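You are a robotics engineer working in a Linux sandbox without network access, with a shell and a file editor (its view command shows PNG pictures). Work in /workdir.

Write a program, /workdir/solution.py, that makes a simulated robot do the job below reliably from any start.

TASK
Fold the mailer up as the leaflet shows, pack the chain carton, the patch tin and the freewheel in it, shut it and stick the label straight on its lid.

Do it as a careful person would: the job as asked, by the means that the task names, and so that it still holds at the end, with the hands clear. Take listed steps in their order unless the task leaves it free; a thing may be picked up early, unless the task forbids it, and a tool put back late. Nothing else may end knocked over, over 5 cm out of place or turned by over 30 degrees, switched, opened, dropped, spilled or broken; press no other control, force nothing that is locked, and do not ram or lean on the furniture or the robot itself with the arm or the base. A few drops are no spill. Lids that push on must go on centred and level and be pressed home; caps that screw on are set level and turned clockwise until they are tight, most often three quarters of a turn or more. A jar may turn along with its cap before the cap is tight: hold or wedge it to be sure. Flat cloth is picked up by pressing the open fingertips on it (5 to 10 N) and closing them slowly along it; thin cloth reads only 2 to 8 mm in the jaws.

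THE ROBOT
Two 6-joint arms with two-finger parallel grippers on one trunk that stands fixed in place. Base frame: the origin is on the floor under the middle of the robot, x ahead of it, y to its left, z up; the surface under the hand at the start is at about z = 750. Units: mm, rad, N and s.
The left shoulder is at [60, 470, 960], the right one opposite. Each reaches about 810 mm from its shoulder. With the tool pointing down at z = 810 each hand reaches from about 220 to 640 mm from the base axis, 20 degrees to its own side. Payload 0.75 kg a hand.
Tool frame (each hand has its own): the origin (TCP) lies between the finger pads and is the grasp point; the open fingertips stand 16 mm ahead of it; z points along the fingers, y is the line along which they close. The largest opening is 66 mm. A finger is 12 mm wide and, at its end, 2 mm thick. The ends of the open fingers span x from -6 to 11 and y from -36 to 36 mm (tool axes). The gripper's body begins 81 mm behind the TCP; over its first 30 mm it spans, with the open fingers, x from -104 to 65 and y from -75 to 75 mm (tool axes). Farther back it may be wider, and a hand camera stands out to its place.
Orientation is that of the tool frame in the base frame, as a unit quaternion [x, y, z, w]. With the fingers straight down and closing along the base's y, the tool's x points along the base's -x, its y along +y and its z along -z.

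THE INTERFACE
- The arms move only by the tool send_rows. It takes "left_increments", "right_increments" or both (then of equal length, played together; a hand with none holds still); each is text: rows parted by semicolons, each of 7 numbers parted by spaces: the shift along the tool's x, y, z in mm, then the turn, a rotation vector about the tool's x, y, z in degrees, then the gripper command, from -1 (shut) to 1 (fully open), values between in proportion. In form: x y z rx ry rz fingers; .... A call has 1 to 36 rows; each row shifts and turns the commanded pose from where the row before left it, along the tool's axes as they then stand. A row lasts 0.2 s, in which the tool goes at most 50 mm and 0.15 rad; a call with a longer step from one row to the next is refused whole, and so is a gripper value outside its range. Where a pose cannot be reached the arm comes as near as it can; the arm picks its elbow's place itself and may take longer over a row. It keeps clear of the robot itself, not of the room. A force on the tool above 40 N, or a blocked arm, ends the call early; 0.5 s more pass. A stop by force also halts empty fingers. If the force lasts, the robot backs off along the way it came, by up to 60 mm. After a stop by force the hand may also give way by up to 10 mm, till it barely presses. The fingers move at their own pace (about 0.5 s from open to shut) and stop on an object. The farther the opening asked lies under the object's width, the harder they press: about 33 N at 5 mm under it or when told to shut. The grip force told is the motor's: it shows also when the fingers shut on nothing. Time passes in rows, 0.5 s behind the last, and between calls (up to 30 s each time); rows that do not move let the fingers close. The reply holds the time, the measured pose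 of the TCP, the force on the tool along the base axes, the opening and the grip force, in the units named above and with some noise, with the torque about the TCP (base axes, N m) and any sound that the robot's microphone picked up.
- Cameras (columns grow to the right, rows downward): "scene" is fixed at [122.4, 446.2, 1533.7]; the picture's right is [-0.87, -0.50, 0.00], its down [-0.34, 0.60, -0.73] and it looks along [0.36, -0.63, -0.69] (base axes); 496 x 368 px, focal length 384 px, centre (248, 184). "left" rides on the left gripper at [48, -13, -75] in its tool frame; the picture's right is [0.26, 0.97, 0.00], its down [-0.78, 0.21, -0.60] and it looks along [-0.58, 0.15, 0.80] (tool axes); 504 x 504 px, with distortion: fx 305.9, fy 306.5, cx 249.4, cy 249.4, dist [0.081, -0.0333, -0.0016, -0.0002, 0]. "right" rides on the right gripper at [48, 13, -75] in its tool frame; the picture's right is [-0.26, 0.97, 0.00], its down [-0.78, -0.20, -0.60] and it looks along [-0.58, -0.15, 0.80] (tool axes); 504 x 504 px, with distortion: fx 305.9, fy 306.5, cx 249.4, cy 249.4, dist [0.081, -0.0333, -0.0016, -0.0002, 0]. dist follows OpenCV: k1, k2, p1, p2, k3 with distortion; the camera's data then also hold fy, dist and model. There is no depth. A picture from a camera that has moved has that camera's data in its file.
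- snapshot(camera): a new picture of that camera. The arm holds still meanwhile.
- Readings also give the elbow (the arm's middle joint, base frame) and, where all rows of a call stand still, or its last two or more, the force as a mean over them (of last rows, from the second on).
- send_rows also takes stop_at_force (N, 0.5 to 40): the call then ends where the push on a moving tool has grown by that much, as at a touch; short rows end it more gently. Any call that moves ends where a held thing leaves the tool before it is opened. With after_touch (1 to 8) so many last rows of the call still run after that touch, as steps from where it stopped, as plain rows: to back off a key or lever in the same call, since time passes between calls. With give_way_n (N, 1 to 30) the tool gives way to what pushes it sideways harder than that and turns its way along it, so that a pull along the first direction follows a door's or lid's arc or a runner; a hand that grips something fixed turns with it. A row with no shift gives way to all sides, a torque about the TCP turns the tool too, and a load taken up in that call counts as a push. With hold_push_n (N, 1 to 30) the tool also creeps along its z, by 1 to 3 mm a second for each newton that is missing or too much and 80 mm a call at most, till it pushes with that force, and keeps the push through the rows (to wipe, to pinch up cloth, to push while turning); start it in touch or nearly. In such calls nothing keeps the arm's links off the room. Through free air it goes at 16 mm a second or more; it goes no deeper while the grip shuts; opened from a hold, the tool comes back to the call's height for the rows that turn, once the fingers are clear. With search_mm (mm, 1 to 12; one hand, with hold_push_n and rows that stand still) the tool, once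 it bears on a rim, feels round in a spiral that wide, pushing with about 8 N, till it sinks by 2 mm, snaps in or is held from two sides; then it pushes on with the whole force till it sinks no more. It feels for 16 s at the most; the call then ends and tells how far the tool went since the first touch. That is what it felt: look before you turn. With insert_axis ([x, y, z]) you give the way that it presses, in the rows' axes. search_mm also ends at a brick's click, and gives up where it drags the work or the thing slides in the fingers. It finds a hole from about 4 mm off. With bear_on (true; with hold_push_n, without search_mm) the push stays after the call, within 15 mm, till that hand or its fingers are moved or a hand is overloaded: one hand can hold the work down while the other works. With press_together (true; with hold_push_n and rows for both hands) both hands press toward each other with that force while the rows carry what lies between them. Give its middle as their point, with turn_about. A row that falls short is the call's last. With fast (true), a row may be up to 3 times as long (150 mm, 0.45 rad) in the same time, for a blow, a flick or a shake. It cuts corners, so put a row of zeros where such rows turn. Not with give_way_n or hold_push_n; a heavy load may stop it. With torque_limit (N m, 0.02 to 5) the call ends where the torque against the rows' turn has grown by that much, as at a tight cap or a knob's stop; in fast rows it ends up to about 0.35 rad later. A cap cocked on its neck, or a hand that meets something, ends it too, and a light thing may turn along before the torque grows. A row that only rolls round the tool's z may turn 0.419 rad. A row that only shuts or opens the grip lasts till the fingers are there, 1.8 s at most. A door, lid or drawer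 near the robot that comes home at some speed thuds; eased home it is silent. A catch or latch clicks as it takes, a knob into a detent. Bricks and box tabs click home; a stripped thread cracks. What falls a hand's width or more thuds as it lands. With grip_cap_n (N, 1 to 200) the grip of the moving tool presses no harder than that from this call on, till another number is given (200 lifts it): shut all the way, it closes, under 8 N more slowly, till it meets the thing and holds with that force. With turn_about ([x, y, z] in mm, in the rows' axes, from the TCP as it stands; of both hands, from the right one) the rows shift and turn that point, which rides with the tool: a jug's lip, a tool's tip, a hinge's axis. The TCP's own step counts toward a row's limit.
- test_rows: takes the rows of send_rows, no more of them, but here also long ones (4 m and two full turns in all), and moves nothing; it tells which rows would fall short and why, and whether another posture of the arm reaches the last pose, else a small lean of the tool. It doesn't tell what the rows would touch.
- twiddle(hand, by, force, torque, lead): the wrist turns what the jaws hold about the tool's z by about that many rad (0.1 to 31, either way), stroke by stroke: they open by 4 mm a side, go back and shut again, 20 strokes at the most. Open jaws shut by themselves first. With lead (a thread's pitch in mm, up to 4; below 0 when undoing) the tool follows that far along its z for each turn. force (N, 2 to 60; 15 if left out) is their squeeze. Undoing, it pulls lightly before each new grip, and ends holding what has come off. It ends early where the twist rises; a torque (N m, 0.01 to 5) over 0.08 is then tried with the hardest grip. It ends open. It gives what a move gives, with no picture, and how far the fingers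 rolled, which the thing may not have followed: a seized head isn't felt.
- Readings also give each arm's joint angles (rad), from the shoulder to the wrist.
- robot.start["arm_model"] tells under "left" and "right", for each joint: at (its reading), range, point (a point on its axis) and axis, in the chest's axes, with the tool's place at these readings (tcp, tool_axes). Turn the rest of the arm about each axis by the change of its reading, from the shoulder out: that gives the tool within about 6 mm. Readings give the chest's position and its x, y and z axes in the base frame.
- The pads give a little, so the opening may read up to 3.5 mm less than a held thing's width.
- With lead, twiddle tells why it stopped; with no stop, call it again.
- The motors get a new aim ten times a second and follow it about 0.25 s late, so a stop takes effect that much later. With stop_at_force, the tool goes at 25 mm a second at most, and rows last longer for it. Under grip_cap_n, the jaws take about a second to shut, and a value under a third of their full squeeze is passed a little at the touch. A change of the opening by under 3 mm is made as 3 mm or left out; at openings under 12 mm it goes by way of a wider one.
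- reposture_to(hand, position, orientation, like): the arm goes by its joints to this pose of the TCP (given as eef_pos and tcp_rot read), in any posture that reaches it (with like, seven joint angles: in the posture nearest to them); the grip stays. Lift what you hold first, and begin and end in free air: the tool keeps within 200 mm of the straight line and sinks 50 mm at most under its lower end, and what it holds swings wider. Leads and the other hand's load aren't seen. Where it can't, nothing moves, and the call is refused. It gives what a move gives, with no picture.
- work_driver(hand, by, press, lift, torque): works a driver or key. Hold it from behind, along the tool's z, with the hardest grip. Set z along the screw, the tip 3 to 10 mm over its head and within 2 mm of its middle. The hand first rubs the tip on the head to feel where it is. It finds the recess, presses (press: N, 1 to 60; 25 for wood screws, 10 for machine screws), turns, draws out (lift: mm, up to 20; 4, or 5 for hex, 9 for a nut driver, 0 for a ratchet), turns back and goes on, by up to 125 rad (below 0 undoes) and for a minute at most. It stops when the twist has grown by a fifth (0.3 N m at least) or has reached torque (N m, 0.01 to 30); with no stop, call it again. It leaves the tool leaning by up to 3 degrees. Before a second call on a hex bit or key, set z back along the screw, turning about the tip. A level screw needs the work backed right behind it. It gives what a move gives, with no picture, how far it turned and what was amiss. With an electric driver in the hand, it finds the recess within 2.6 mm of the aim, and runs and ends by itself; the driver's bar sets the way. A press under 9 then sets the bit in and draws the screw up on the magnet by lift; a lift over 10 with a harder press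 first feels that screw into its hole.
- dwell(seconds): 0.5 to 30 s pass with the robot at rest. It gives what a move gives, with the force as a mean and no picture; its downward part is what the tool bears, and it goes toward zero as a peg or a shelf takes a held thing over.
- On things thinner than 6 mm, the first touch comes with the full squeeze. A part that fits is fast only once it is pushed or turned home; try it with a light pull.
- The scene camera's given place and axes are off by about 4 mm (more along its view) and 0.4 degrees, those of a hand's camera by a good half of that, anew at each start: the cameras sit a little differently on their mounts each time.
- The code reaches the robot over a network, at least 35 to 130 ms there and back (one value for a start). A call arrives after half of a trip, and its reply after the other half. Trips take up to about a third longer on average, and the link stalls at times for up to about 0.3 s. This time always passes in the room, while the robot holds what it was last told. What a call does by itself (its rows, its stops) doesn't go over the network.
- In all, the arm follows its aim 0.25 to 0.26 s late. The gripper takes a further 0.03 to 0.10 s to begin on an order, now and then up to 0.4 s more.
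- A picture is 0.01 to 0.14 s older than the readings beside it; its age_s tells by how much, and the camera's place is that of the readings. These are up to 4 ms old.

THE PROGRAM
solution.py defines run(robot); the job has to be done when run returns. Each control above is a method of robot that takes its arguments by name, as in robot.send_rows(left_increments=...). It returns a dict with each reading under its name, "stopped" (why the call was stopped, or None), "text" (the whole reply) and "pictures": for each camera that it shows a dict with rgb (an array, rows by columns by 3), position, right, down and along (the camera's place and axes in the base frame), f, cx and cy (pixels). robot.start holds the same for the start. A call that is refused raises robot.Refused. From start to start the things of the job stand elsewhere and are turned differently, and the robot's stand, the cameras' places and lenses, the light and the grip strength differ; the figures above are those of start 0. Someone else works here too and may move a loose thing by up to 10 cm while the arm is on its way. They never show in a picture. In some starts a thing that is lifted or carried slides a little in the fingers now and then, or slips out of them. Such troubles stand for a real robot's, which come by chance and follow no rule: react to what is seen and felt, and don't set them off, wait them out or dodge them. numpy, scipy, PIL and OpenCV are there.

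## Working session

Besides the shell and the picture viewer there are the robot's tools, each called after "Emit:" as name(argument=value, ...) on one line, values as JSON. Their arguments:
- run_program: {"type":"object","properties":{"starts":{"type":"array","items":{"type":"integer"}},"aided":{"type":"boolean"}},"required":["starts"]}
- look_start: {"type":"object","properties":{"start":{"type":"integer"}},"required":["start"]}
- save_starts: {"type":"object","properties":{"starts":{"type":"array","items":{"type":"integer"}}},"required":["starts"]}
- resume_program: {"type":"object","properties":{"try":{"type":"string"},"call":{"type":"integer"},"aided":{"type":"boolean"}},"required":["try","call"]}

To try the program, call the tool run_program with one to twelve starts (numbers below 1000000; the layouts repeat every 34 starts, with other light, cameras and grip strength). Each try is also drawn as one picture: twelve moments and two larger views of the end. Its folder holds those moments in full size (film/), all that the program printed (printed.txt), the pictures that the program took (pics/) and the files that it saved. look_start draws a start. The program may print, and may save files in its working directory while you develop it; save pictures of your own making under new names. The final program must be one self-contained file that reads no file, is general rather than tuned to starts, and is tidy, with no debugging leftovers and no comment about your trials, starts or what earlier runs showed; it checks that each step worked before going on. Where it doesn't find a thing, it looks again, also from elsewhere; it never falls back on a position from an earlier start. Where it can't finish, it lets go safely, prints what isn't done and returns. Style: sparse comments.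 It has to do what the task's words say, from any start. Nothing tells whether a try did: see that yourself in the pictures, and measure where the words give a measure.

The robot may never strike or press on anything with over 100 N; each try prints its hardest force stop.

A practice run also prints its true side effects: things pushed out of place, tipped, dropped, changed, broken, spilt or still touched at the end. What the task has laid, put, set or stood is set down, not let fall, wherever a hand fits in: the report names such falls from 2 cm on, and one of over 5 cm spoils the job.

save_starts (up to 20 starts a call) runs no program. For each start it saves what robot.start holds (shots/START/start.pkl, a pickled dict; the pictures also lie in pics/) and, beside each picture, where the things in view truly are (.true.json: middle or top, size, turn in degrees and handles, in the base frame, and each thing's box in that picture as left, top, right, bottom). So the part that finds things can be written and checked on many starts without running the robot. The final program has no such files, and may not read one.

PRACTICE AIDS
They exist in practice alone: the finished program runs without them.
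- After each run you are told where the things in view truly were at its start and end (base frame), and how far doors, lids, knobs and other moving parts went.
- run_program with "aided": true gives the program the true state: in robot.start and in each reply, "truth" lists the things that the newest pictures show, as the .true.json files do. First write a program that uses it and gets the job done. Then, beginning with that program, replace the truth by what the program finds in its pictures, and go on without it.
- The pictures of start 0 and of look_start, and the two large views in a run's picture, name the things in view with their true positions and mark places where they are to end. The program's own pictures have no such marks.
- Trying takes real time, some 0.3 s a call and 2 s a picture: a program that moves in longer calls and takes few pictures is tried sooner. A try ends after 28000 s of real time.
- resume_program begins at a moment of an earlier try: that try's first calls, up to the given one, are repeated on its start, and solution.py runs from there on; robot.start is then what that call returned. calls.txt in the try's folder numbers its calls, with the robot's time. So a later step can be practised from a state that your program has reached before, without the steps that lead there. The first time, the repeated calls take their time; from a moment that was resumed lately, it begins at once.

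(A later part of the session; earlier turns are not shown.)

```bash
cd /workdir && ls && wc -l src/*.py && diff src/i_label.py src_142/i_label.py; diff src/f_fold.py src_142/f_fold.py; cat tmp/cost.py
```

```text
__pycache__
dev
pics
runs
shots
solution.py
src
src_096
src_114
src_122
src_123
src_125
src_132
src_136
src_142
start0
tmp
   222 src/a_core.py
   122 src/b_flat.py
   261 src/c_bot.py
    92 src/d_box.py
   195 src/e_eye.py
   508 src/f_fold.py
   157 src/g_lid.py
   280 src/h_pack.py
   185 src/i_label.py
   217 src/j_job.py
  2239 total
19,22c19
<     """Steep fingers rise as they shut, or they would shove the label along instead of lifting its end."""
<     steep = np.interp(pitch, (40, 61), (0, 1))
<     steps = (5 * steep, 2 - 4 * steep), (2 * steep, 2 + 5 * steep), (4, 21), (18, 45), (30, 85)
<     way = [label_grip(place, pinch, pitch, x, FEEDER + z) for x, z in steps]
---
>     way = [label_grip(place, pinch, pitch, x, FEEDER + z) for x, z in ((0, 2), (4, 21), (18, 45), (30, 85))]
103c100
<         self.reach(1, (*way[0], np.interp(pitch, (40, 61), (30, 38))), 160)
---
>         self.reach(1, (*way[0], 30), 160)
111c108
<         self.do(1, [(*way[2], 0)], 1.3, rest=4)
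---
>         self.do(1, [jaws(0)], rest=4)
114c111
<         self.do(1, way[3:], 5, rest=1)
---
>         self.do(1, way[2:], 5, rest=1)
118c115
<         self.do(1, self.label_way[-2:1:-1] + [jaws(14), PAUSE, PAUSE, self.label_way[0]], 5)
---
>         self.do(1, self.label_way[-2:0:-1] + [jaws(14), PAUSE, PAUSE, self.label_way[0]], 5)
116,118d115
<         def stuck():
<             return arm.width > 57.5 and (pose(-1)[0] - arm.pose[0]) @ inwards + (arm.width - 58) / 2 > 4.5
< 
121,123c118,119
<         level = max(arm.pose[0][2] - arm.aim[0][2] - 2, 0)
<         with suppress(Failed):
<             self.do(s, [(*pose(-1), 0, 4 * inwards - 3 * EZ)], 3, rest=4, cap=4)
---
>         level = max(arm.pose[0][2] - arm.aim[0][2] - 3, 0)
>         self.do(s, [(*pose(-1), 0, 4 * inwards - 3 * EZ)], 3, rest=4, cap=4)
125,132d120
<         # A finger that sticks on the table is eased till it slides to the edge, and set down there
<         for z in (0, 1, 2) if stuck() else ():
<             self.do(s, [(*pose(z), 0, 4 * inwards - 3 * EZ)], 3, rest=3, cap=4)
<             self.note('eased')
<             if not stuck():
<                 self.do(s, [pose(-1)], 1, rest=2)
<                 self.note('eased')
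<                 break
293c281
<         """Kink a side so that its edge stays off the table, get a finger under it between its tabs, and swing it up."""
---
>         """Kink a side so that its edge stays off the table, then get a finger under it and swing it up."""
295,296c283
<             v = np.interp(r, (100, 119), (-15, -4))
<             return self.finger(s, 93.3 + r * cosd(angle), v, r * sind(angle), self.tool(s, out, back, 0), 58)
---
>             return self.finger(s, 93.3 + r * cosd(angle), -15, r * sind(angle), self.tool(s, out, back, 0), 58)
305c292
<             self.pry(s, 224.3, -4, 66, 44, 0, 0)
---
>             self.pry(s, 224.3, -15, 66, 44, 0, 0)
494,505c481
<         """Hold on for a time. A jolt slackens the hands, so their push is taken up again."""
<         holds = {h: [(arm.goal, arm.opening, arm.push)] * 3 for h, arm in self.arms.items()}
<         for _ in range(3):
<             began = self.reply['clock']
<             self.update(self.robot.dwell(seconds=max(seconds, .5)))
<             if not self.reply['stopped']:
<                 return
<             seconds -= self.reply['clock'] - began - .5
<             for arm in self.arms.values():
<                 arm.settle()
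<             self.play(holds)
<         raise Failed('the hands cannot keep their hold')
---
>         self.update(self.robot.dwell(seconds=seconds))
import glob,pickle,sys
src=''.join(open(f).read() for f in sorted(glob.glob('/workdir/src/*.py')))+open('/workdir/dev/dbg.py').read(); exec(src)
class R: pass
for run in ('161_start180','161_start215','161_start216','161_start319','161_start260'):
    st,states=pickle.load(open('runs/'+run+'/states.pkl','rb')); S=states[max(states)]
    for p in st['pictures'].values(): p['rgb']=np.full((504,504,3),40,np.uint8)
    r=R(); r.start=st; b=Job(r)
    for h,a in b.arms.items(): vars(a).update({k:v for k,v in S['arms'][h].items() if k!='eye'})
    vars(b).update(unpk(S['mem'])); place=b.label_home
    print(run,place.xyt*[1,1,57.3],'wall',b.wall)
    for sl in range(-50,51,10):
        pin=Pinch(slant=sl); c=[b.awkwardness(peeling(place,pin,a)) for a in (25,31,37,43,49,55,61)]
        lay=[min(b.best_pitch(laying,label_goal(Place(386,-24,np.radians(t-90))),pin)[0],999) for t in (0,8,16)]
        if min(c)<np.inf: print('  s%3d'%sl,' '.join('%4d'%min(x,9999) for x in c),'| lay',' '.join('%3d'%x for x in lay))
```

```bash
cd /workdir && cat src/i_label.py
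```

```text
FEEDER, LID = 75, 63.5
HAND_CORNERS = np.array([c for box in (*BULK, ((-35, -40, -310), (30, 40, -215))) for c in product(*np.transpose(box))])
LABEL_VIEWS = (.22, -.39, 2.1, -.27, .7, 2.87), (.79, -.07, 1.43, .26, 1.9, 1.43)
# A pinch on the label's free end: the fingertips' place on the label, and the fingers' angle to its length
Pinch = namedtuple('Pinch', 'along across slant', defaults=(-33, 0, 0))


def label_goal(box):
    return Place(*box((20, 1, 0))[:2], box.xyt[2] + np.pi / 2)


def label_grip(place, pinch, pitch, x, z):
    return place((pinch.along + x, pinch.across, z)), place.R @ rot(EY, pitch) @ rot(EZ, pinch.slant) @ frame(EX, EZ)


def peeling(place, pinch, pitch):
    """Steep fingers rise as they shut, or they would shove the label along instead of lifting its end."""
    steep = np.interp(pitch, (40, 61), (0, 1))
    steps = (5 * steep, 2 - 4 * steep), (2 * steep, 2 + 5 * steep), (4, 21), (18, 45), (30, 85)
    way = [label_grip(place, pinch, pitch, x, FEEDER + z) for x, z in steps]
    return [(way[0][0] - 40 * way[0][1][:, 2], way[0][1])] + way


def showing(goal, pinch, pitch):
    return [label_grip(goal, pinch, pitch, 0, z) for z in (150, 165)]


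def laying(goal, pinch, pitch):
    """The label's far end touches first and the hand comes down round it. The last two poses draw the fingers out."""
    r = 42.5 - pinch.along
    arc = (pitch + 5, 0), (30, 1), (18, 2), (4, 1)
    way = [(r - (r - slack) * cosd(a), (r - slack) * sind(a)) for a, slack in arc]
    return [label_grip(goal, pinch, pitch, x, LID + z) for x, z in [(0, 86.5), *way, (-21, 6), (-24, 36)]]


class Labeller(Packer):
    def __init__(self, robot):
        super().__init__(robot)
        self.wall = self.label_home = self.label_pinch = self.label_way = None
        self.label_laid = False

    def find_label(self):
        """The label's place on the feeder; its x axis points away from the free end."""
        views, found = [], []
        for q in LABEL_VIEWS:
            self.swing(right=[q])
            views.append(self.look('right'))
            found.append(find_pattern(views[-1], 'label', FEEDER, Place(450, -470, 0), 240))
            score, place = max(found, key=lambda f: f[0])
            if score > 1.6:
                break
        if score < 1.2:
            raise Failed('the label is not to be seen')
        self.label_home = place
        self.wall = table_end(views[:1], np.arange(220, 600, 3), np.arange(-380, -820, -3))
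        return place

    def awkwardness(self, way):
        """How badly a way suits the right arm: its wrist should be bent, not upside down, and off the wall."""
        room = min((p + HAND_CORNERS @ R.T)[:, 1].min() for p, R in way) - self.wall
        if min(room, *(gap(p, R, TRUNK_EDGE) for p, R in way)) < 10:
            return np.inf
        arm = self.arms['right']
        q = [arm.posture(*way[0])]
        for pose in way[1:] if q[0] is not None else ():
            x, miss = arm.ik(*pose, q[-1])
            q += [x] * bool(miss < 1 and arm.margin(x) > 0)
        if len(q) < len(way):
            return np.inf
        q = np.array(q)
        strain = np.r_[.45 - q[:, 4].min(), 4 * (q[:, 1].max() - 1.08),
                       np.abs(q[:, [3, 5]]).max(0) - (2.3, 2.8), np.ptp(q, axis=0).max() - .8]
        return 100 * np.maximum(strain, 0).sum() + 2 * max(30 - room, 0)

    def best_pitch(self, way, place, pinch, liked=35):
        return min((self.awkwardness(way(place, pinch, a)) + abs(a - liked), a) for a in range(25, 62, 3))

    def best_pinch(self, place, box):
        """The awkwardness of the best pinch for bringing the label to the box, that pinch, and the pitch to peel at."""
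        options = []
        for pinch in (Pinch(slant=a) for a in range(-50, 51, 10)):
            cost, pitch = self.best_pitch(peeling, place, pinch)
            if cost < np.inf:
                likely = [Pinch(slant=pinch.slant + error) for error in (-5, 5)]
                cost += sum(min(self.best_pitch(laying, label_goal(box), x)[0], 300) for x in likely)
            options.append((cost + abs(pinch.slant - 10) / 3, pinch, pitch))
        self.note('grip %s' % (min(options),))
        return min(options)

    def label_spot(self):
        spots = {turn: Place(386, -24, np.radians(turn - 90)) for turn in (0, 8, 16)}
        return spots[min(spots, key=lambda turn: self.best_pinch(self.label_home, spots[turn])[0] + turn)]

    def peel_label(self):
        self.stand_by(1, height=190)
        place = self.find_label()
        cost, pinch, pitch = self.best_pinch(place, self.box)
        if cost == np.inf:
            raise Failed('the label is out of reach')
        way = peeling(place, pinch, pitch)
        self.reach(1, (*way[0], np.interp(pitch, (40, 61), (30, 38))), 160)
        view = self.look('right')
        found = [find_pattern(view, 'label', FEEDER + z, place, 24) for z in range(-8, 9, 2)]
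        score, seen = max(found, key=lambda f: f[0] - np.linalg.norm(f[1].origin - place.origin) / 25)
        self.note('close %.2f %s' % (score, (seen.xyt - place.xyt) * [1, 1, 57.3]))
        if score < .8 or np.linalg.norm(seen.origin - place.origin) > 8:
            raise Failed('the label is no longer where it was')
        self.do(1, way[1:2], 8, rest=1)
        self.do(1, [(*way[2], 0)], 1.3, rest=4)
        self.note('pinch')
        self.label_pinch, self.label_way = pinch, way
        self.do(1, way[3:], 5, rest=1)

    def return_label(self):
        self.reach(1, (*self.label_way[-1], 0), 160)
        self.do(1, self.label_way[-2:1:-1] + [jaws(14), PAUSE, PAUSE, self.label_way[0]], 5)
        self.label_pinch = None

    def held_label(self):
        """Show the label to the other hand's camera, to see how it really lies in the fingers."""
        goal, pinch = label_goal(self.box), self.label_pinch
        self.reach(1, (*showing(goal, pinch, self.best_pitch(showing, goal, pinch, 30)[1])[0], 0), 160)
        tip, R = self.arms['right'].pose
        for along in (vec(-.15, -.45, -.88), vec(-.3, -.6, -.74)):
            pose = self.aim_camera('left', tip + goal.R @ vec(30, 0, -20), goal.R @ along, 200, goal.R @ EY)
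            self.reach(-1, (*pose, 66), 200)
            view, found = self.look('left'), []
            for sag in range(-4, 17, 2):
                axes = R @ (rot(EY, -sag) @ rot(EZ, pinch.slant) @ frame(EX, EZ)).T
                found.append(find_in_plane(view, 'label', (tip - axes @ vec(pinch.along, pinch.across, 0), axes), 24))
            score, (origin, axes) = max(found, key=lambda f: f[0])
            self.note('held %.2f %s' % (score, np.argmax([f[0] for f in found])))
            if score > .9:
                return Pinch(*((tip - origin) @ axes)[:2], np.degrees(np.arcsin(R[:, 2] @ axes[:, 1])))
        self.label_pinch = None
        raise Failed('the label is not in the fingers')

    def lay_label(self, pinch):
        goal = label_goal(self.box)
        way = laying(goal, pinch, self.best_pitch(laying, goal, pinch)[1])
        self.reach(1, (*way[0], 0), 140)
        self.go(15, right=[(way[1][0] + 10 * EZ,)])
        self.do(1, way[1:3], 3)
        self.label_pinch, self.label_laid = None, True
        self.do(1, way[3:5], 3, rest=1)
        self.note('laid')
        self.reach(-1, (self.at(1, 20, 22, 80), self.tool(-1, 40, 12, 94), 0), 120)
        self.do(-1, [(self.at(1, 20, 22, LID),), pushing(-9 * EZ)], 8, rest=1)
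        self.do(1, [jaws(12), PAUSE, PAUSE, way[5], PAUSE, PAUSE, way[6]], 4)
        self.note('out')
        self.do(-1, [EASE, (self.at(1, 20, 22, 76),)], 10)
        self.stand_by(1)

    def press_label(self):
        height = LID + 12 if self.arms['left'].opening == 0 else 120
        self.reach(-1, (self.at(1, -2, 36, LID + 12), self.tool(-1, 40, 12, 94), 0), height)
        way = []
        for u, v in grid((-2, 20, 42), (36, 12, -12, -36)).reshape(-1, 2):
            over = self.at(1, u, v, LID + 10),
            way += [over, (self.at(1, u, v, LID),), pushing(-6 * EZ), PAUSE, EASE, over]
        self.do(-1, way, 8)

    def stick_label(self):
        if not self.label_laid:
            if not self.label_pinch:
                self.peel_label()
                self.sense(-1)
            self.lay_label(self.held_label())
        self.press_label()
        self.sense(1, -1)

    def inspect_label(self):
        goal = label_goal(self.box)
        for h, q in product(HANDS, (STAND_BY, SECOND_VIEW)):
            self.swing(**{h: [q]})
            score, seen = find_pattern(self.look(h), 'label', LID, goal, 45)
            turn = (np.degrees(seen.xyt[2] - goal.xyt[2]) + 45) % 90 - 45
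            self.note('label %.2f %s %.1f' % (score, seen.origin - goal.origin, turn))
            if score > .85:
                if abs(turn) > 6:
                    raise Failed('the label is askew')
                return
        raise Failed('the label is not on the lid')
```

```bash
cd /workdir && sed -i 's/print(/builtins.print(/g; 1s/^/import builtins\n/' tmp/cost.py && time python tmp/cost.py; cat dev/e66.py; cat dev/labstat.py; cat src/j_job.py
```

```text
161_start180 [ 542.3 -465.8   31. ] wall -644
  s-50   16   10    1   19 9999 9999 9999 | lay 999 999  45
  s-40   48   41   31   34 9999 9999   16 | lay 999  36  29
  s-30 9999 9999   83   80 9999 9999   24 | lay  22  20  17
  s-20   83   77   82   92  259   49   33 | lay  12  11   8
  s-10 9999 9999 9999 9999 9999   44   20 | lay   6   5   4
161_start215 [ 434.  -448.7   30. ] wall -638
  s-50    0    0    0    6 9999 9999 9999 | lay 999 999  49
  s-40   32   27   19   15 9999 9999 9999 | lay 999  27  25
  s-30 9999   67   59   57 9999 9999 9999 | lay  19  17  14
  s-20   64   58   77  102 9999 9999 9999 | lay  10   8   7
  s-10 9999 9999 9999   66   91   92   31 | lay   4   4   4
  s  0 9999 9999 9999 9999 9999 9999   37 | lay   1   1   1
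161_start216 [ 317.1 -613.6   19. ] wall -740
  s-20 9999 9999 9999 9999 9999   84  104 | lay   7   7   5
161_start319 [ 594.4 -467.6   33. ] wall -638
  s-50   28   20   11   14 9999 9999 9999 | lay 999 999 999
  s-40   60   52   41   41 9999 9999   11 | lay 999  17  15
  s-30 9999 9999 9999   97 9999 9999   17 | lay  10   7   7
  s-20 9999 9999 9999  124  158   35   22 | lay   4   4   3
  s-10 9999 9999 9999 9999 9999 9999   29 | lay   1   1   1
161_start260 [ 435.2 -479.7   18. ] wall -638
  s-50    0    0    0    0   17 9999 9999 | lay 999 999 999
  s-40   10    5    0    1 9999 9999 9999 | lay 999  16  12
  s-30   48   43   34   23 9999 9999 9999 | lay   8   7   5
  s-20 9999 9999 9999   91 9999 9999 9999 | lay   2   1   1
  s-10 9999 9999   86  115  209  207   35 | lay   1   1   1
QUIET=()
@guarded
def run(b,robot,V):
    b.swing(left=[PARK], right=[PARK])
    b.gauge(dict(reversed(FIRST_VIEWS.items())), Place(340, -150, -np.pi / 2), 160, 50)
    b.box=Place(386,-24,-np.pi/2)
    b.peel_label()
    b.stand_by(-1)
    print('!!',b.held_label())
import pickle,sys,glob,re,numpy as np
from scipy.spatial.transform import Rotation as Rot
for a in sys.argv[1:]:
  for run in sorted(glob.glob('runs/'+a)):
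    t=open(run+'/notes.txt',errors='ignore').read()
    ms=re.findall(r'(\d+) pinch ',t); g=re.findall(r'slant=(-?\d+)\), (\d+)',t) or [0]
    if not ms: continue
    n=int(ms[-1]); log={x[0]:x for x in pickle.load(open(run+'/log.pkl','rb'))}; o=''
    lab=lambda k:next((x for x in log[k][3].get('truth',[]) if x['name']=='label'),None)
    l0=lab(n-2)
    if not l0: continue
    y=np.radians(l0['yaw']+90); R=np.array([[np.cos(y),np.sin(y),0],[-np.sin(y),np.cos(y),0],[0,0,1]])
    for k in (n-1,n,n+1):
        l=lab(k); r=log[k][3]; tip=np.array(r['right_eef_pos'])+Rot.from_quat(r['right_tcp_rot']).apply([4.7,0,16])
        o+=' | %s t%d tip%s'%(np.round(R@(np.array(l['centre'])-l0['centre'])).astype(int),l['tilt'],np.round(R@(tip-l['centre'])).astype(int)) if l else ' | -'
    print(run[5:].replace('_start',':'),g[-1],o, log[n][3]['right_gripper_width'])


class Job(Labeller):
    def __init__(self, robot):
        super().__init__(robot)
        self.spot, self.ready = None, False

    def gauge(self, views, guess, reach, turn):
        """Measure the flat blank from several postures, and with it how the arms' readings are off."""
        shots, place = [], None
        for h, postures in views.items():
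            for q in postures:
                self.swing(**{h: [q]})
                found = measure_blank(self.look(h), *((place, 75, 14) if place else (guess, reach, turn)))
                if found:
                    shots.append(found[0])
                    place = place or found[1]
            self.swing(**{h: [PARK]})
        if min(sum(view.arm is arm for view, _, _ in shots) for arm in self.arms.values()) < 2:
            raise Failed('the flat mailer is not to be seen')
        self.box = calibrate(shots, place)
        for arm in self.arms.values():
            arm.settle()

    def find_blank(self, guess):
        for q in FIRST_VIEWS['right'][1::-1] + FIRST_VIEWS['right'][2:]:
            self.swing(right=[q])
            found = measure_blank(self.look('right'), guess, 120, 30)
            if found:
                self.box = locate(found[0])
                return
        raise Failed('the flat mailer is not to be seen')

    def slide_blank(self, spot):
        """Slide the flat blank to a spot with a fingertip of each hand."""
        left = min(vec((-120, 85, 4), (-190, 0, 4), (-120, -85, 4)),
                   key=lambda p: self.from_shoulder(-1, self.box(p)) + 3 * max(290 - self.box(p)[0], 0) - p[1] / 2)
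        miss = spot.xyt - self.box.xyt
        miss[:2] += 4 * unit(miss[:2])
        places = [Place(*(self.box.xyt + miss * f)) for f in np.linspace(0, 1, 6)]
        ways = {HAND[s]: [(at(p), self.leaning(s, at(p))) for at in places] for s, p in ((-1, left), (1, (115, 85, 4)))}
        self.hop(110, **{h: (way[0][0] + 20 * EZ, way[0][1], 0) for h, way in ways.items()})
        self.move(10, **{h: [way[0], pushing(-7 * EZ)] for h, way in ways.items()})
        self.move(10, 3, 1, **{h: way[1:] for h, way in ways.items()})
        self.go(25, **{h: [EASE, (w[-1][0] + 60 * EZ,), (w[-1][0] + 90 * EZ, None, 66)] for h, w in ways.items()})

    def lay_out(self):
        """Clear the table and draw the flat blank to the spot that both hands reach."""
        self.swing(left=[PARK], right=[PARK])
        if not self.box:
            self.gauge(dict(reversed(FIRST_VIEWS.items())), Place(340, -150, -np.pi / 2), 160, 50)
        else:
            self.find_blank(self.box)
        feeder = self.find_label().flat(grid(np.linspace(-30, 100, 8), (-60, 60)).reshape(-1, 2))
        self.swing(right=[PARK])
        views = self.survey()
        back = room_behind(views, self.items.values())
        self.left_edge = table_end(views, np.arange(280, 600, 3), np.arange(200, 440, 3))
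        x = min(back - 298, 348)
        y = (feeder[:, 1] + np.interp(feeder[:, 0] - x, (25, 90, 130), (335, 275, 200))).max()
        self.spot = Place(x, np.clip(y, -25, 10), -np.pi / 2)
        self.note('room %d %d %d spot %s' % (back, self.left_edge, self.wall, self.spot.origin))
        for _ in range(6):
            self.clear_table(self.spot)
            self.swing(left=[PARK], right=[PARK])
            miss = self.spot.xyt - self.box.xyt
            if -5 < miss[0] < 6 and abs(miss[1]) < 9 and abs(miss[2]) < np.radians(2.5):
                return self.gauge({h: CLOSE_VIEWS + (STAND_BY,) for h in HANDS}, self.box, 60, 12)
            self.slide_blank(self.spot)
            self.swing(left=[PARK], right=[PARK])
            self.find_blank(self.spot)
            self.note('drawn')
        raise Failed('the flat mailer does not slide into place')

    def grasp_mailer(self):
        """Get a hold to slide the mailer by, as suits its state. Gives the hands that hold, and their way to let go."""
        if self.folds['lid'] > 72:
            for s in (-1, 1):
                self.hold(s, 70, -5, (35, 5, -118), LID + 2, 8)
        elif self.rolled[-1] and self.folds['lid'] > 12:
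            self.hop(120, **{h: (self.at(s, 150, 6, 40), self.tool(s, 45, 6, 90), 50) for h, s in SIDE.items()})
            self.move(8, rest=1, **{h: [(self.at(s, 96, 0, 40),), pushing(self.towards(s, -7, 0, 0))]
                                    for h, s in SIDE.items()})
            return {h: self.spot.R @ vec(20 * s, 0, 0) for h, s in SIDE.items()}
        elif self.rolled[1]:
            self.hold_side(1, push=0)
            return {'right': 0 * EZ}
        else:
            for s in (-1, 1):
                raised = self.folds[HAND[s] + ' outer'] > 10
                self.hold(s, *(45, 4, (15, -15, 177)) if raised else (125, 0, (25, 0, -80)), push=8)
        return dict.fromkeys(HANDS, 12 * EZ)

    def centre(self):
        """Slide the mailer back to its spot if it has wandered."""
        for _ in range(3):
            miss, leeway = self.box.xyt - self.spot.xyt, .6 if self.folds['lid'] > 72 else 1
            near = (max(-10, 322 - self.spot.xyt[0]) < miss[0] < 13 and abs(miss[1]) < 20 * leeway
                    and abs(miss[2]) < np.radians(6) * leeway)
            if near or self.label_pinch or self.label_laid:
                return
            self.back_off()
            releases, places = self.grasp_mailer(), course(self.box, self.spot)[1:]
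            grips = {h: self.arms[h].aim for h in releases}
            self.move(10, 3, 1, **{h: [(at(self.box.local(p)), at.R @ self.box.R.T @ R) for at in places]
                                   for h, (p, R) in grips.items()})
            self.move(10, **{h: [EASE, (self.arms[h].aim[0] + away,)] for h, away in releases.items()})
            self.box = self.spot
            self.back_off()
            self.sense(1, -1)
            self.note('centred')

    def back_off(self):
        """Let go and draw the hands back along their fingers, the one that holds the mailer down last."""
        self.put_back()
        for h in sorted(HANDS, key=lambda h: h not in self.busy):
            arm, springy = self.arms[h], self.squeezed[SIDE[h]] and not self.rolled[SIDE[h]]
            arm.opening = 0 if h == 'right' and self.label_pinch else 66 if springy else min(arm.width + 18, 66)
            step = -15 if arm.pose[0][2] < TABLE + 230 else 0
            shifts = [0] * 3 + [step] * (4 + springy) + [0]
            rows = '; '.join('0 0 %d 0 0 0 %.3f' % (z, arm.opening / 33 - 1) for z in shifts)
            for _ in range(3):
                self.update(self.robot.send_rows(**{h + '_increments': rows}, grip_cap_n=200))
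                if not self.reply['stopped']:
                    break
            arm.settle()
        self.stand_by(*[-1] if self.label_pinch else [1, -1])

    def work(self, step, *args, loose=(), tries=4):
        """Do a step. After a mishap let go, look at what has become of things, and go on from there."""
        for attempt in range(tries):
            try:
                if attempt:
                    self.back_off()
                    self.look_again(loose, attempt)
                if self.ready:
                    self.centre()
                return step(*args)
            except Failed as trouble:
                self.note('!! %s %s: %s' % (step.__name__, args, trouble))
                if attempt == tries - 1:
                    raise
                print('Trying again: %s.' % trouble)

    def look_again(self, loose, attempt):
        self.items = {}
        if self.ready:
            may_tip = self.folds['back'] and not self.rolled[1]
            tipped = [{'base': -a, 'back': a, 'lid': 0, 'flap': 0} for a in range(12, 57, 11) if may_tip]
            self.sense(*[-1] if self.label_pinch else [1, -1], loose=loose, doubt=True, guesses=tipped)
        if self.folds['base']:
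            self.right_mailer(loose)
        elif self.rolled[-1] and self.folds['lid'] < -12 and len(self.packed) < len(ITEMS):
            self.look_inside()
        elif self.ready and not self.rolled[-1] and attempt > 1:
            self.clear_table(self.spot)

    def right_mailer(self, loose):
        """Let go with its back wall half bent, the mailer may tip onto its lid. Press it down by its flat side."""
        self.folds['base'] = 0
        self.reach(-1, (self.at(-1, 135, 12, 80), self.tool(-1, 25, 0, -80), 0), 150)
        self.do(-1, [(self.at(-1, 135, 12, 5),), pushing(-8 * EZ)], 4)
        self.sense(1, loose=loose, doubt=True)

    def fold(self):
        self.work(self.lay_out, tries=6)
        self.ready = True
        for s in (1, -1):
            self.work(self.fold_back_ear, s, loose=[HAND[s] + ' back ear'])
        front = ['front', 'left front ear', 'right front ear']
        self.work(self.raise_front, loose=front)
        self.work(self.overfold_front, loose=front)
        for s in (-1, 1):
            self.work(self.fold_front_ear, s, loose=front)
        for s, roll in ((1, self.roll_right_side), (-1, self.roll_left_side)):
            self.work(self.lift_side, s, loose=[HAND[s] + ' outer', HAND[s] + ' inner'])
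            self.clicks = 0
            self.work(roll, loose=[HAND[s] + ' outer'] + ['back', 'left back ear'] * (s == 1))

    def fill(self):
        self.spot = Place(350, *self.spot.xyt[1:])
        self.work(self.bend_lid_back)
        self.items = {}
        for name in ITEMS:
            self.work(self.pack, name, tries=7)

    def close(self):
        self.work(self.shut, loose=['left wing', 'right wing'])

    def label(self):
        self.spot = self.label_spot()
        self.work(self.stick_label)
        self.inspect_label()

    def give_up(self):
        with suppress(Exception):
            if self.label_pinch:
                self.return_label()
        self.label_pinch = None
        with suppress(Exception):
            self.put_back()
        with suppress(Exception):
            self.back_off()


def run(robot):
    job = Job(robot)
    stages = {'folded': job.fold, 'packed': job.fill, 'shut': job.close, 'labelled': job.label}
    for name, stage in list(stages.items()):
        try:
            stage()
        except Exception as trouble:
            job.give_up()
            print('Stopped, as %s. Not done: the mailer is not %s.' % (trouble, ', not '.join(stages)))
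            return
        del stages[name]
    print('The mailer is folded, packed, shut and labelled.')
real	0m16.361s
user	0m16.496s
sys	0m0.056s
```

```bash
cd /workdir && python dev/labstat.py '1[2-6]*' 2>&1 | tail -70; cat src/c_bot.py
```

```text
121:204 ('20', '35')  | [0 0 0] t0 tip[-35   9  -1] | [ 4 -1  8] t0 tip[-35  10   0] | [22 -1 62] t41 tip[-27   8  19] 0.0
121:213 ('10', '35')  | [0 0 0] t0 tip[-26  -3   3] | [2 0 3] t0 tip[-29  -1   0] | [24 -3 61] t41 tip[-22  -1  22] 3.5
121:215 ('-10', '60')  | [0 0 0] t0 tip[-31   0   1] | [ 6  1 10] t1 tip[-30  -4  -1] | [12  3 59] t63 tip[-13  -2  25] 2.2
121:216 ('-30', '55')  | [0 0 0] t2 tip[-30  -8   6] | [3 0 2] t0 tip[-37 -10   3] | [21  2 55] t58 tip[-17  -4  31] 8.1
121:217 ('-20', '60')  | [0 0 0] t0 tip[-30   3  -3] | [2 0 5] t0 tip[-31  -1  -5] | [14  3 51] t63 tip[-14  -1  27] 8.5
121:218 ('-20', '35')  | [0 0 0] t0 tip[-30  10   6] | [5 0 4] t0 tip[-34  10   1] | [24  3 63] t40 tip[-26   7  26] 2.2
121:219 ('0', '35')  | [0 0 0] t0 tip[-43  -5  -5] | [4 0 8] t0 tip[-42  -4  -6] | [21  0 63] t41 tip[-33   0  16] 0.0
121:221 ('10', '35')  | [0 0 0] t0 tip[-33   3   0] | [0 0 2] t0 tip[-35   4   0] | [23 -1 59] t42 tip[-26   5  24] 4.8
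121:232 ('-40', '40')  | [0 0 0] t0 tip[-17   3   9] | [ 2 -1  3] t0 tip[-19   1   8] | [22  3 59] t45 tip[-13  -4  33] 4.2
121:236 ('20', '40')  | [0 0 0] t0 tip[-23 -10   5] | [5 1 6] t1 tip[-24  -9   5] | [21 -1 60] t46 tip[-16  -3  28] 1.8
121:237 ('0', '35')  | [0 0 0] t0 tip[-26 -11   2] | [2 0 8] t0 tip[-25 -10   1] | [21 -1 65] t40 tip[-19  -9  19] 0.0
122:232 ('-40', '40')  | [0 0 0] t0 tip[-16   3   9] | [ 3 -2  4] t0 tip[-18   3   8] | [22  2 59] t45 tip[-13  -3  33] 3.8
123:254 ('-10', '46')  | [0 0 0] t0 tip[-32  -6   3] | [ 5  0 10] t1 tip[-31  -9   2] | [18  2 61] t51 tip[-19  -6  25] 0.1
123:256 ('-30', '40')  | [0 0 0] t0 tip[-45 -21  -2] | [ 7 -1  9] t1 tip[-47 -22  -1] | [22  2 61] t45 tip[-35 -16  18] 0.6
123:257 ('-10', '34')  | [0 0 0] t0 tip[-270  335  112] | [0 0 0] t0 tip[-270  335  112] | [0 0 0] t0 tip[-267  311  111] 1.9
123:258 ('0', '34')  | [0 0 0] t0 tip[-28   7   3] | [3 1 7] t0 tip[-27   7   5] | [21  0 63] t40 tip[-20   5  22] 0.4
123:259 ('0', '34')  | [0 0 0] t0 tip[-36   7   0] | [1 0 5] t0 tip[-35   8  -2] | [19 -2 63] t40 tip[-26   8  20] 2.3
123:260 ('-40', '37')  | [0 0 0] t0 tip[-10  10   9] | [4 0 9] t1 tip[-11   8   9] | [21  1 63] t43 tip[-7  3 31] 0.4
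123:262 ('-30', '40')  | [0 0 0] t0 tip[-38  14  -4] | [ 7 -2 10] t0 tip[-42  13  -7] | [23  0 61] t45 tip[-28  14  21] 1.7
123:263 ('20', '34')  | [0 0 0] t0 tip[-40 -21  -3] | [3 0 7] t0 tip[-39 -21  -4] | [23  1 65] t40 tip[-30 -20  20] 0.9
132:256 ('-30', '40')  | [0 0 0] t0 tip[-44 -21   0] | [ 8 -1  9] t1 tip[-48 -22  -1] | [23  2 61] t45 tip[-36 -17  18] 0.4
132:257 ('-10', '34')  | [0 0 0] t0 tip[-25  15   4] | [2 0 4] t1 tip[-25  16   5] | [22 -1 60] t40 tip[-16  12  26] 2.9
132:262 ('-30', '40')  | [0 0 0] t0 tip[-39  13  -5] | [2 0 3] t0 tip[-41  10  -6] | [22  1 58] t45 tip[-28  13  23] 4.6
132:264 ('10', '34')  | [0 0 0] t0 tip[-38  20   7] | [3 1 3] t0 tip[-40  22   5] | [26  1 60] t40 tip[-30  16  30] 2.7
132:265 ('0', '40')  | [0 0 0] t0 tip[-36   1  -1] | [3 0 2] t0 tip[-38   0  -3] | [22  0 58] t45 tip[-28  -1  26] 4.3
132:266 ('-30', '43')  | [0 0 0] t0 tip[-17   3   9] | [ 4 -1  2] t0 tip[-20   2   8] | [22  1 58] t48 tip[-14  -4  34] 4.6
132:267 ('-30', '34')  | [0 0 0] t0 tip[-34   8  -1] | [ 5 -1  7] t0 tip[-34   8   1] | [22 -2 58] t40 tip[-26   8  22] 0.3
132:268 ('20', '37')  | [0 0 0] t0 tip[-30 -15   4] | [7 1 8] t1 tip[-32 -15   4] | [24  0 60] t43 tip[-24 -13  28] 0.2
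132:270 ('20', '40')  | [0 0 0] t0 tip[-24  -9   5] | [4 1 3] t0 tip[-27 -10   3] | [21  1 59] t45 tip[-18  -4  30] 4.6
132:271 ('0', '34')  | [0 0 0] t0 tip[-26 -12   2] | [2 0 8] t0 tip[-25 -12   0] | [21  0 65] t40 tip[-19 -11  18] 0.0
132:278 ('-20', '34')  | [0 0 0] t0 tip[-23  -9  11] | [4 0 4] t0 tip[-27  -9   8] | [25  3 64] t40 tip[-22 -13  26] 2.1
Traceback (most recent call last):
  File "/workdir/dev/labstat.py", line 5, in <module>
    t=open(run+'/notes.txt',errors='ignore').read()
      ~~~~^^^^^^^^^^^^^^^^^^^^^^^^^^^^^^^^^^
FileNotFoundError: [Errno 2] No such file or directory: 'runs/136_start306/notes.txt'


FINGER_SECTIONS = (0, (-5, 5), (0, 2)), (-16, (-11, 10), (1, 8)), (-78, (-34, 32), (6, 32))
FINGER = np.array([(x, y, z) for z, xs, ys in FINGER_SECTIONS for x in xs for y in ys], float)
FINGER_COLOUR = vec(42, 39, 35)
OPEN_FINGERS = np.vstack([(FINGER + 33 * EY) * [1, s, 1] for s in (-1, 1)])


def jaws(opening, push=None):
    return None, None, opening, push


def pushing(force):
    return None, None, None, force


# A way is a list of steps (point, orientation, opening, push); what a step leaves out stays as it is.
PAUSE, EASE = (None,), pushing(0 * EZ)


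class View:
    """A picture together with the readings at its time."""

    def __init__(self, pic, arm=None):
        self.pic, self.arm = pic, arm
        if arm:
            self.pic = {**pic, 'rgb': pic['rgb'] * arm.balance}
            self.q, self.width = arm.q.copy(), arm.width
            p, R = camera_pose(pic)
            self.eye = arm.raw[1].T @ (p - arm.raw[0]) - TIP, arm.raw[1].T @ R

    @property
    def pose(self):
        if not self.arm:
            return camera_pose(self.pic)
        p, R = self.arm.true(self.q)[:2]
        c, C = nudge(self.arm.eye, self.arm.mount)
        return p + R @ c, R @ C

    @cached_property
    def fingers(self):
        mask = np.zeros(self.pic['rgb'].shape[:2], np.uint8)
        for s in (-1, 1) if self.arm else ():
            px = project(self.pic, (FINGER + EY * self.width / 2) * [1, s, 1], self.eye)
            cv2.fillConvexPoly(mask, cv2.convexHull(px.astype(np.int32)), 1)
        return mask

    @cached_property
    def free(self):
        """Where the hand's own fingers don't hide the view."""
        return cv2.erode(np.pad(1 - self.fingers[2:-2, 2:-2], 2), np.ones((9, 9), np.uint8))

    def white_balance(self):
        """The gains that give the grey fingers their usual colour."""
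        colours = self.pic['rgb'][cv2.erode(self.fingers, np.ones((15, 15), np.uint8)) > 0]
        return FINGER_COLOUR / colours[colours.sum(1) <= np.percentile(colours.sum(1), 60)].mean(0)

    @cached_property
    def logs(self):
        return np.log(cv2.GaussianBlur(self.pic['rgb'].astype(np.float32), (0, 0), .7) + 10)

    def flatten(self, image, points):
        """An image's values at a grid of points in the room; NaN where they aren't in view."""
        px = project(self.pic, points, self.pose)
        return np.where(sample(self.free, px) > 0, sample(image.astype(np.float32), px), np.nan)


class Bot:
    def __init__(self, robot):
        self.robot, self.reply, self.clicks, self.busy = robot, robot.start, 0, HANDS
        self.arms = {h: Arm(h, robot.start) for h in HANDS}
        for h, arm in self.arms.items():
            view = View(robot.start['pictures'][h], arm)
            arm.eye, arm.balance = view.eye, view.white_balance()

    def update(self, reply):
        self.reply = reply
        self.clicks += ''.join(re.findall(r'heard:.*', reply.get('text', ''))).count('click')
        for arm in self.arms.values():
            arm.read(reply)

    def look(self, camera):
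        return View(self.robot.snapshot(camera=camera)['pictures'][camera], self.arms.get(camera))

    def move(self, speed=25, turn=6.5, rest=0, options=None, **ways):
        """Play ways for one hand or both; speed is in mm and turn in degrees a row."""
        count = max(len(w) for w in ways.values())
        plans = {h: self.plan((*self.arms[h].aim, self.arms[h].opening, self.arms[h].push), way, count)
                 for h, way in ways.items()}
        steps = np.max([self.steps(plan, speed, turn) for plan in plans.values()], 0)
        paths = {h: self.follow(self.arms[h], self.arms[h].goal, plan, steps) for h, plan in plans.items()}
        self.play({h: p + p[-1:] * rest for h, p in paths.items()}, options)

    def go(self, speed=40, turn=7.5, **ways):
        """A move that ends in free air."""
        self.move(speed, turn, 1, **ways)
        for h in ways:
            self.arms[h].trim(.7)

    def swing(self, **goals):
        """Go by the joints to the given angles."""
        paths = {}
        for h, stops in goals.items():
            arm = self.arms[h]
            q0, paths[h] = arm.goal, []
            for q1 in map(np.array, stops):
                paths[h] += [(q, arm.opening, 0 * EZ) for q in self.by_joints(arm, q0, q1)]
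                q0 = q1
        count = max(len(p) for p in paths.values()) + 1
        self.play({h: p + p[-1:] * (count - len(p)) for h, p in paths.items()})

    def hop(self, height, avoid=None, **goals):
        """Go to poses by way of a height over the table, or higher to pass over the points to avoid."""
        paths = {}
        for h, (p, R, opening) in goals.items():
            arm = self.arms[h]
            for level in TABLE + np.arange(height, height + 151, 25):
                over = np.r_[p[:2], max(p[2], level)]
                q = arm.posture(over, R)
                if q is None:
                    raise Failed('the %s hand cannot reach %s' % (h, np.round(over)))
                rise, across = self.rise(arm, level), []
                lowest = min(over[2], max(arm.aim[0][2], level))
                for x in self.by_joints(arm, rise[-1][0], q):
                    at, axes = arm.true(x)[:2]
                    across.append((arm.ik(at + EZ * max(lowest - at[2], 0), axes, x)[0], opening, 0 * EZ))
                if avoid is None or min(gap(*arm.true(x)[:2], avoid) for x, _, _ in across) > 12:
                    break
            paths[h] = rise + across + self.line(arm, across[-1], [(p,)], 25)
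        count = max(len(p) for p in paths.values()) + 1
        self.play({h: p + p[-1:] * (count - len(p)) for h, p in paths.items()})
        for h in goals:
            self.arms[h].trim(.7)

    def rise(self, arm, level):
        """Straight up, or somewhat towards the shoulder where the arm is stretched out."""
        p = arm.aim[0]
        for back in (0, 30, 60, 90):
            up = p + EZ * max(level - p[2], 0) + back * unit((arm.points[0] - p) * [1, 1, 0])
            with suppress(Failed):
                return self.line(arm, (arm.goal, arm.opening, arm.push), [EASE, (up,)], 30)
        raise Failed('the %s hand cannot rise' % arm.name)

    def line(self, arm, first, way, speed):
        plan = self.plan((*arm.true(first[0])[:2], *first[1:]), way, len(way))
        return self.follow(arm, first[0], plan, self.steps(plan, speed, 7.5))

    @staticmethod
    def plan(first, way, count):
        plan = [first]
        for i in range(count):
            given = (*(way[i] if i < len(way) else PAUSE), None, None, None)
            plan.append(tuple(old if new is None else new for old, new in zip(plan[-1], given)))
        return plan

    @staticmethod
    def steps(plan, speed, turn):
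        rows = [max(np.linalg.norm(p1 - p0) / speed, np.degrees(np.linalg.norm(logm(R1 @ R0.T))) / turn,
                    np.linalg.norm(f1 - f0) / 3) for (p0, R0, _, f0), (p1, R1, _, f1) in zip(plan, plan[1:])]
        return [max(1, int(np.ceil(n - .05))) for n in rows]

    @staticmethod
    def follow(arm, q, plan, steps):
        path, least = [], min(arm.margin(q) - .002, 0)
        for (p0, R0, w0, f0), (p1, R1, w1, f1), n in zip(plan, plan[1:], steps):
            turn = logm(R1 @ R0.T)
            for f in np.arange(1, n + 1) / n:
                q, miss = arm.ik(p0 + (p1 - p0) * f, expm(turn * f) @ R0, q)
                q[5] -= np.clip(q[5] - np.clip(q[5], *arm.limits[5] + [.04, -.04]), -.12, .12)
                if miss > 1 or arm.margin(q) < least:
                    raise Failed('the %s hand cannot reach %s' % (arm.name, np.round(p0 + (p1 - p0) * f)))
                path.append((q, w0 + (w1 - w0) * f, f0 + (f1 - f0) * f))
        return path

    @staticmethod
    def by_joints(arm, q0, q1):
        poses = [arm.fk(q0 + (q1 - q0) * f)[:2] for f in np.linspace(0, 1, 7)]
        n = int(6 * max(max(np.linalg.norm(b[0] - a[0]) / 45, np.linalg.norm(logm(b[1] @ a[1].T)) / .14)
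                        for a, b in zip(poses, poses[1:]))) + 1
        return [q0 + (q1 - q0) * (i + 1) / n for i in range(n)]

    def play(self, paths, options=None):
        """Send the rows. After a jolt on a holding hand, or a row that falls a little short, the rest still runs."""
        self.busy = list(paths)
        holding = {h: (arm.goal, arm.opening, arm.push) for h, arm in self.arms.items() if h not in paths}
        while any(paths.values()):
            rows = {h + '_increments': '; '.join(self.arms[h].row(*x) for x in p[:36]) for h, p in paths.items()}
            try:
                self.update(self.robot.send_rows(**rows, **(options or {})))
            except self.robot.Refused as refusal:
                for h in paths:
                    self.arms[h].stall()
                raise Failed(refusal)
            why, done = self.reply['stopped'], 36
            short = re.search(r'out of reach.*?row (\d+).*?short by ([\d.]+)', self.reply.get('text', ''))
            if why:
                jolted = [h for h in holding if re.search(r'%s hand\): the (force|held)' % h, why)]
                for h in [*paths, *jolted] if 'left the tool' in why else HANDS:
                    self.arms[h].settle()
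                if not jolted and 'left the tool' not in why:
                    raise Failed(why)
                done = int(re.search(r'row (\d+)', why).group(1)) - len(jolted)
                paths = {**paths, **{h: [holding.pop(h)] * max(map(len, paths.values())) for h in jolted}}
            elif short:
                for h in paths:
                    self.arms[h].stall()
                if float(short.group(2)) > 6:
                    raise Failed('a hand is stopped short of its aim')
                done = int(short.group(1))
            paths = {h: p[done:] for h, p in paths.items()}

    def aim_camera(self, hand, target, along, distance, heading):
        """The hand's pose from which its camera looks along a direction at a target."""
        c, C = self.arms[hand].eye
        R = frame(along, heading) @ C.T
        return target - unit(along) * distance - R @ c, R


def calibrate(shots, place):
    """Fit the arms' reading errors and the blank's place to camera poses (view, pose, weight) in the blank's frame."""
    arms = list(dict.fromkeys(view.arm for view, _, _ in shots))
    spread = np.r_[.025, .012, .012, .07, .04, .07, [2.0] * 3, [.004] * 3]
    floor = np.diag(vec(.4, .4, .4, .0012, .0012, .0012) ** 2)
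    whiten = [np.linalg.cholesky(np.linalg.inv(np.linalg.inv(w) + floor)).T for _, _, w in shots]

    def adopt(x):
        for i, arm in enumerate(arms):
            arm.offset, arm.mount = (x[3 + 12 * i:15 + 12 * i] * spread).reshape(2, 6)
        return Place(*(place.xyt + x[:3] * [1, 1, .005]))

    def residuals(x):
        at, out = adopt(x), [x[3:]]
        for arm in arms:
            q = next(view.q for view, _, _ in shots if view.arm is arm)
            out.append((arm.fk(q + arm.offset)[0] - arm.fk(q)[0]) / 6)
        for (view, (c, C), _), W in zip(shots, whiten):
            p, R = view.pose
            out.append(W @ np.r_[at.local(p) - c, logm(at.R.T @ R @ C.T)])
        return np.concatenate(out)

    return adopt(least_squares(residuals, np.zeros(3 + 12 * len(arms)), loss='soft_l1', f_scale=2.5).x)


def measure_blank(view, guess, reach, turn):
    """(view, camera pose in the blank's frame, weight) and the blank's rough place, or None if it isn't seen."""
    pose, home, best = view.pose, Place(0, 0, 0), None
    for place in search_blank(view.pic, pose, guess, reach, turn, 3):
        (c, C), weight, count, share = fit_camera(view.pic, (home(place.local(pose[0])), place.R.T @ pose[1]), home)
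        if count > 70 and share > .55 and (not best or count > best[0]):
            best = count, (view, (home.local(c), C), weight), place
            if share > .75:
                break
    return best and best[1:]


def locate(shot):
    """The blank's place from one camera pose in its frame."""
    view, (c, C), _ = shot
    p, R = view.pose
    yaw = logm(R @ C.T)[2]
    return Place(*(p - expm(EZ * yaw) @ c)[:2], yaw)
```

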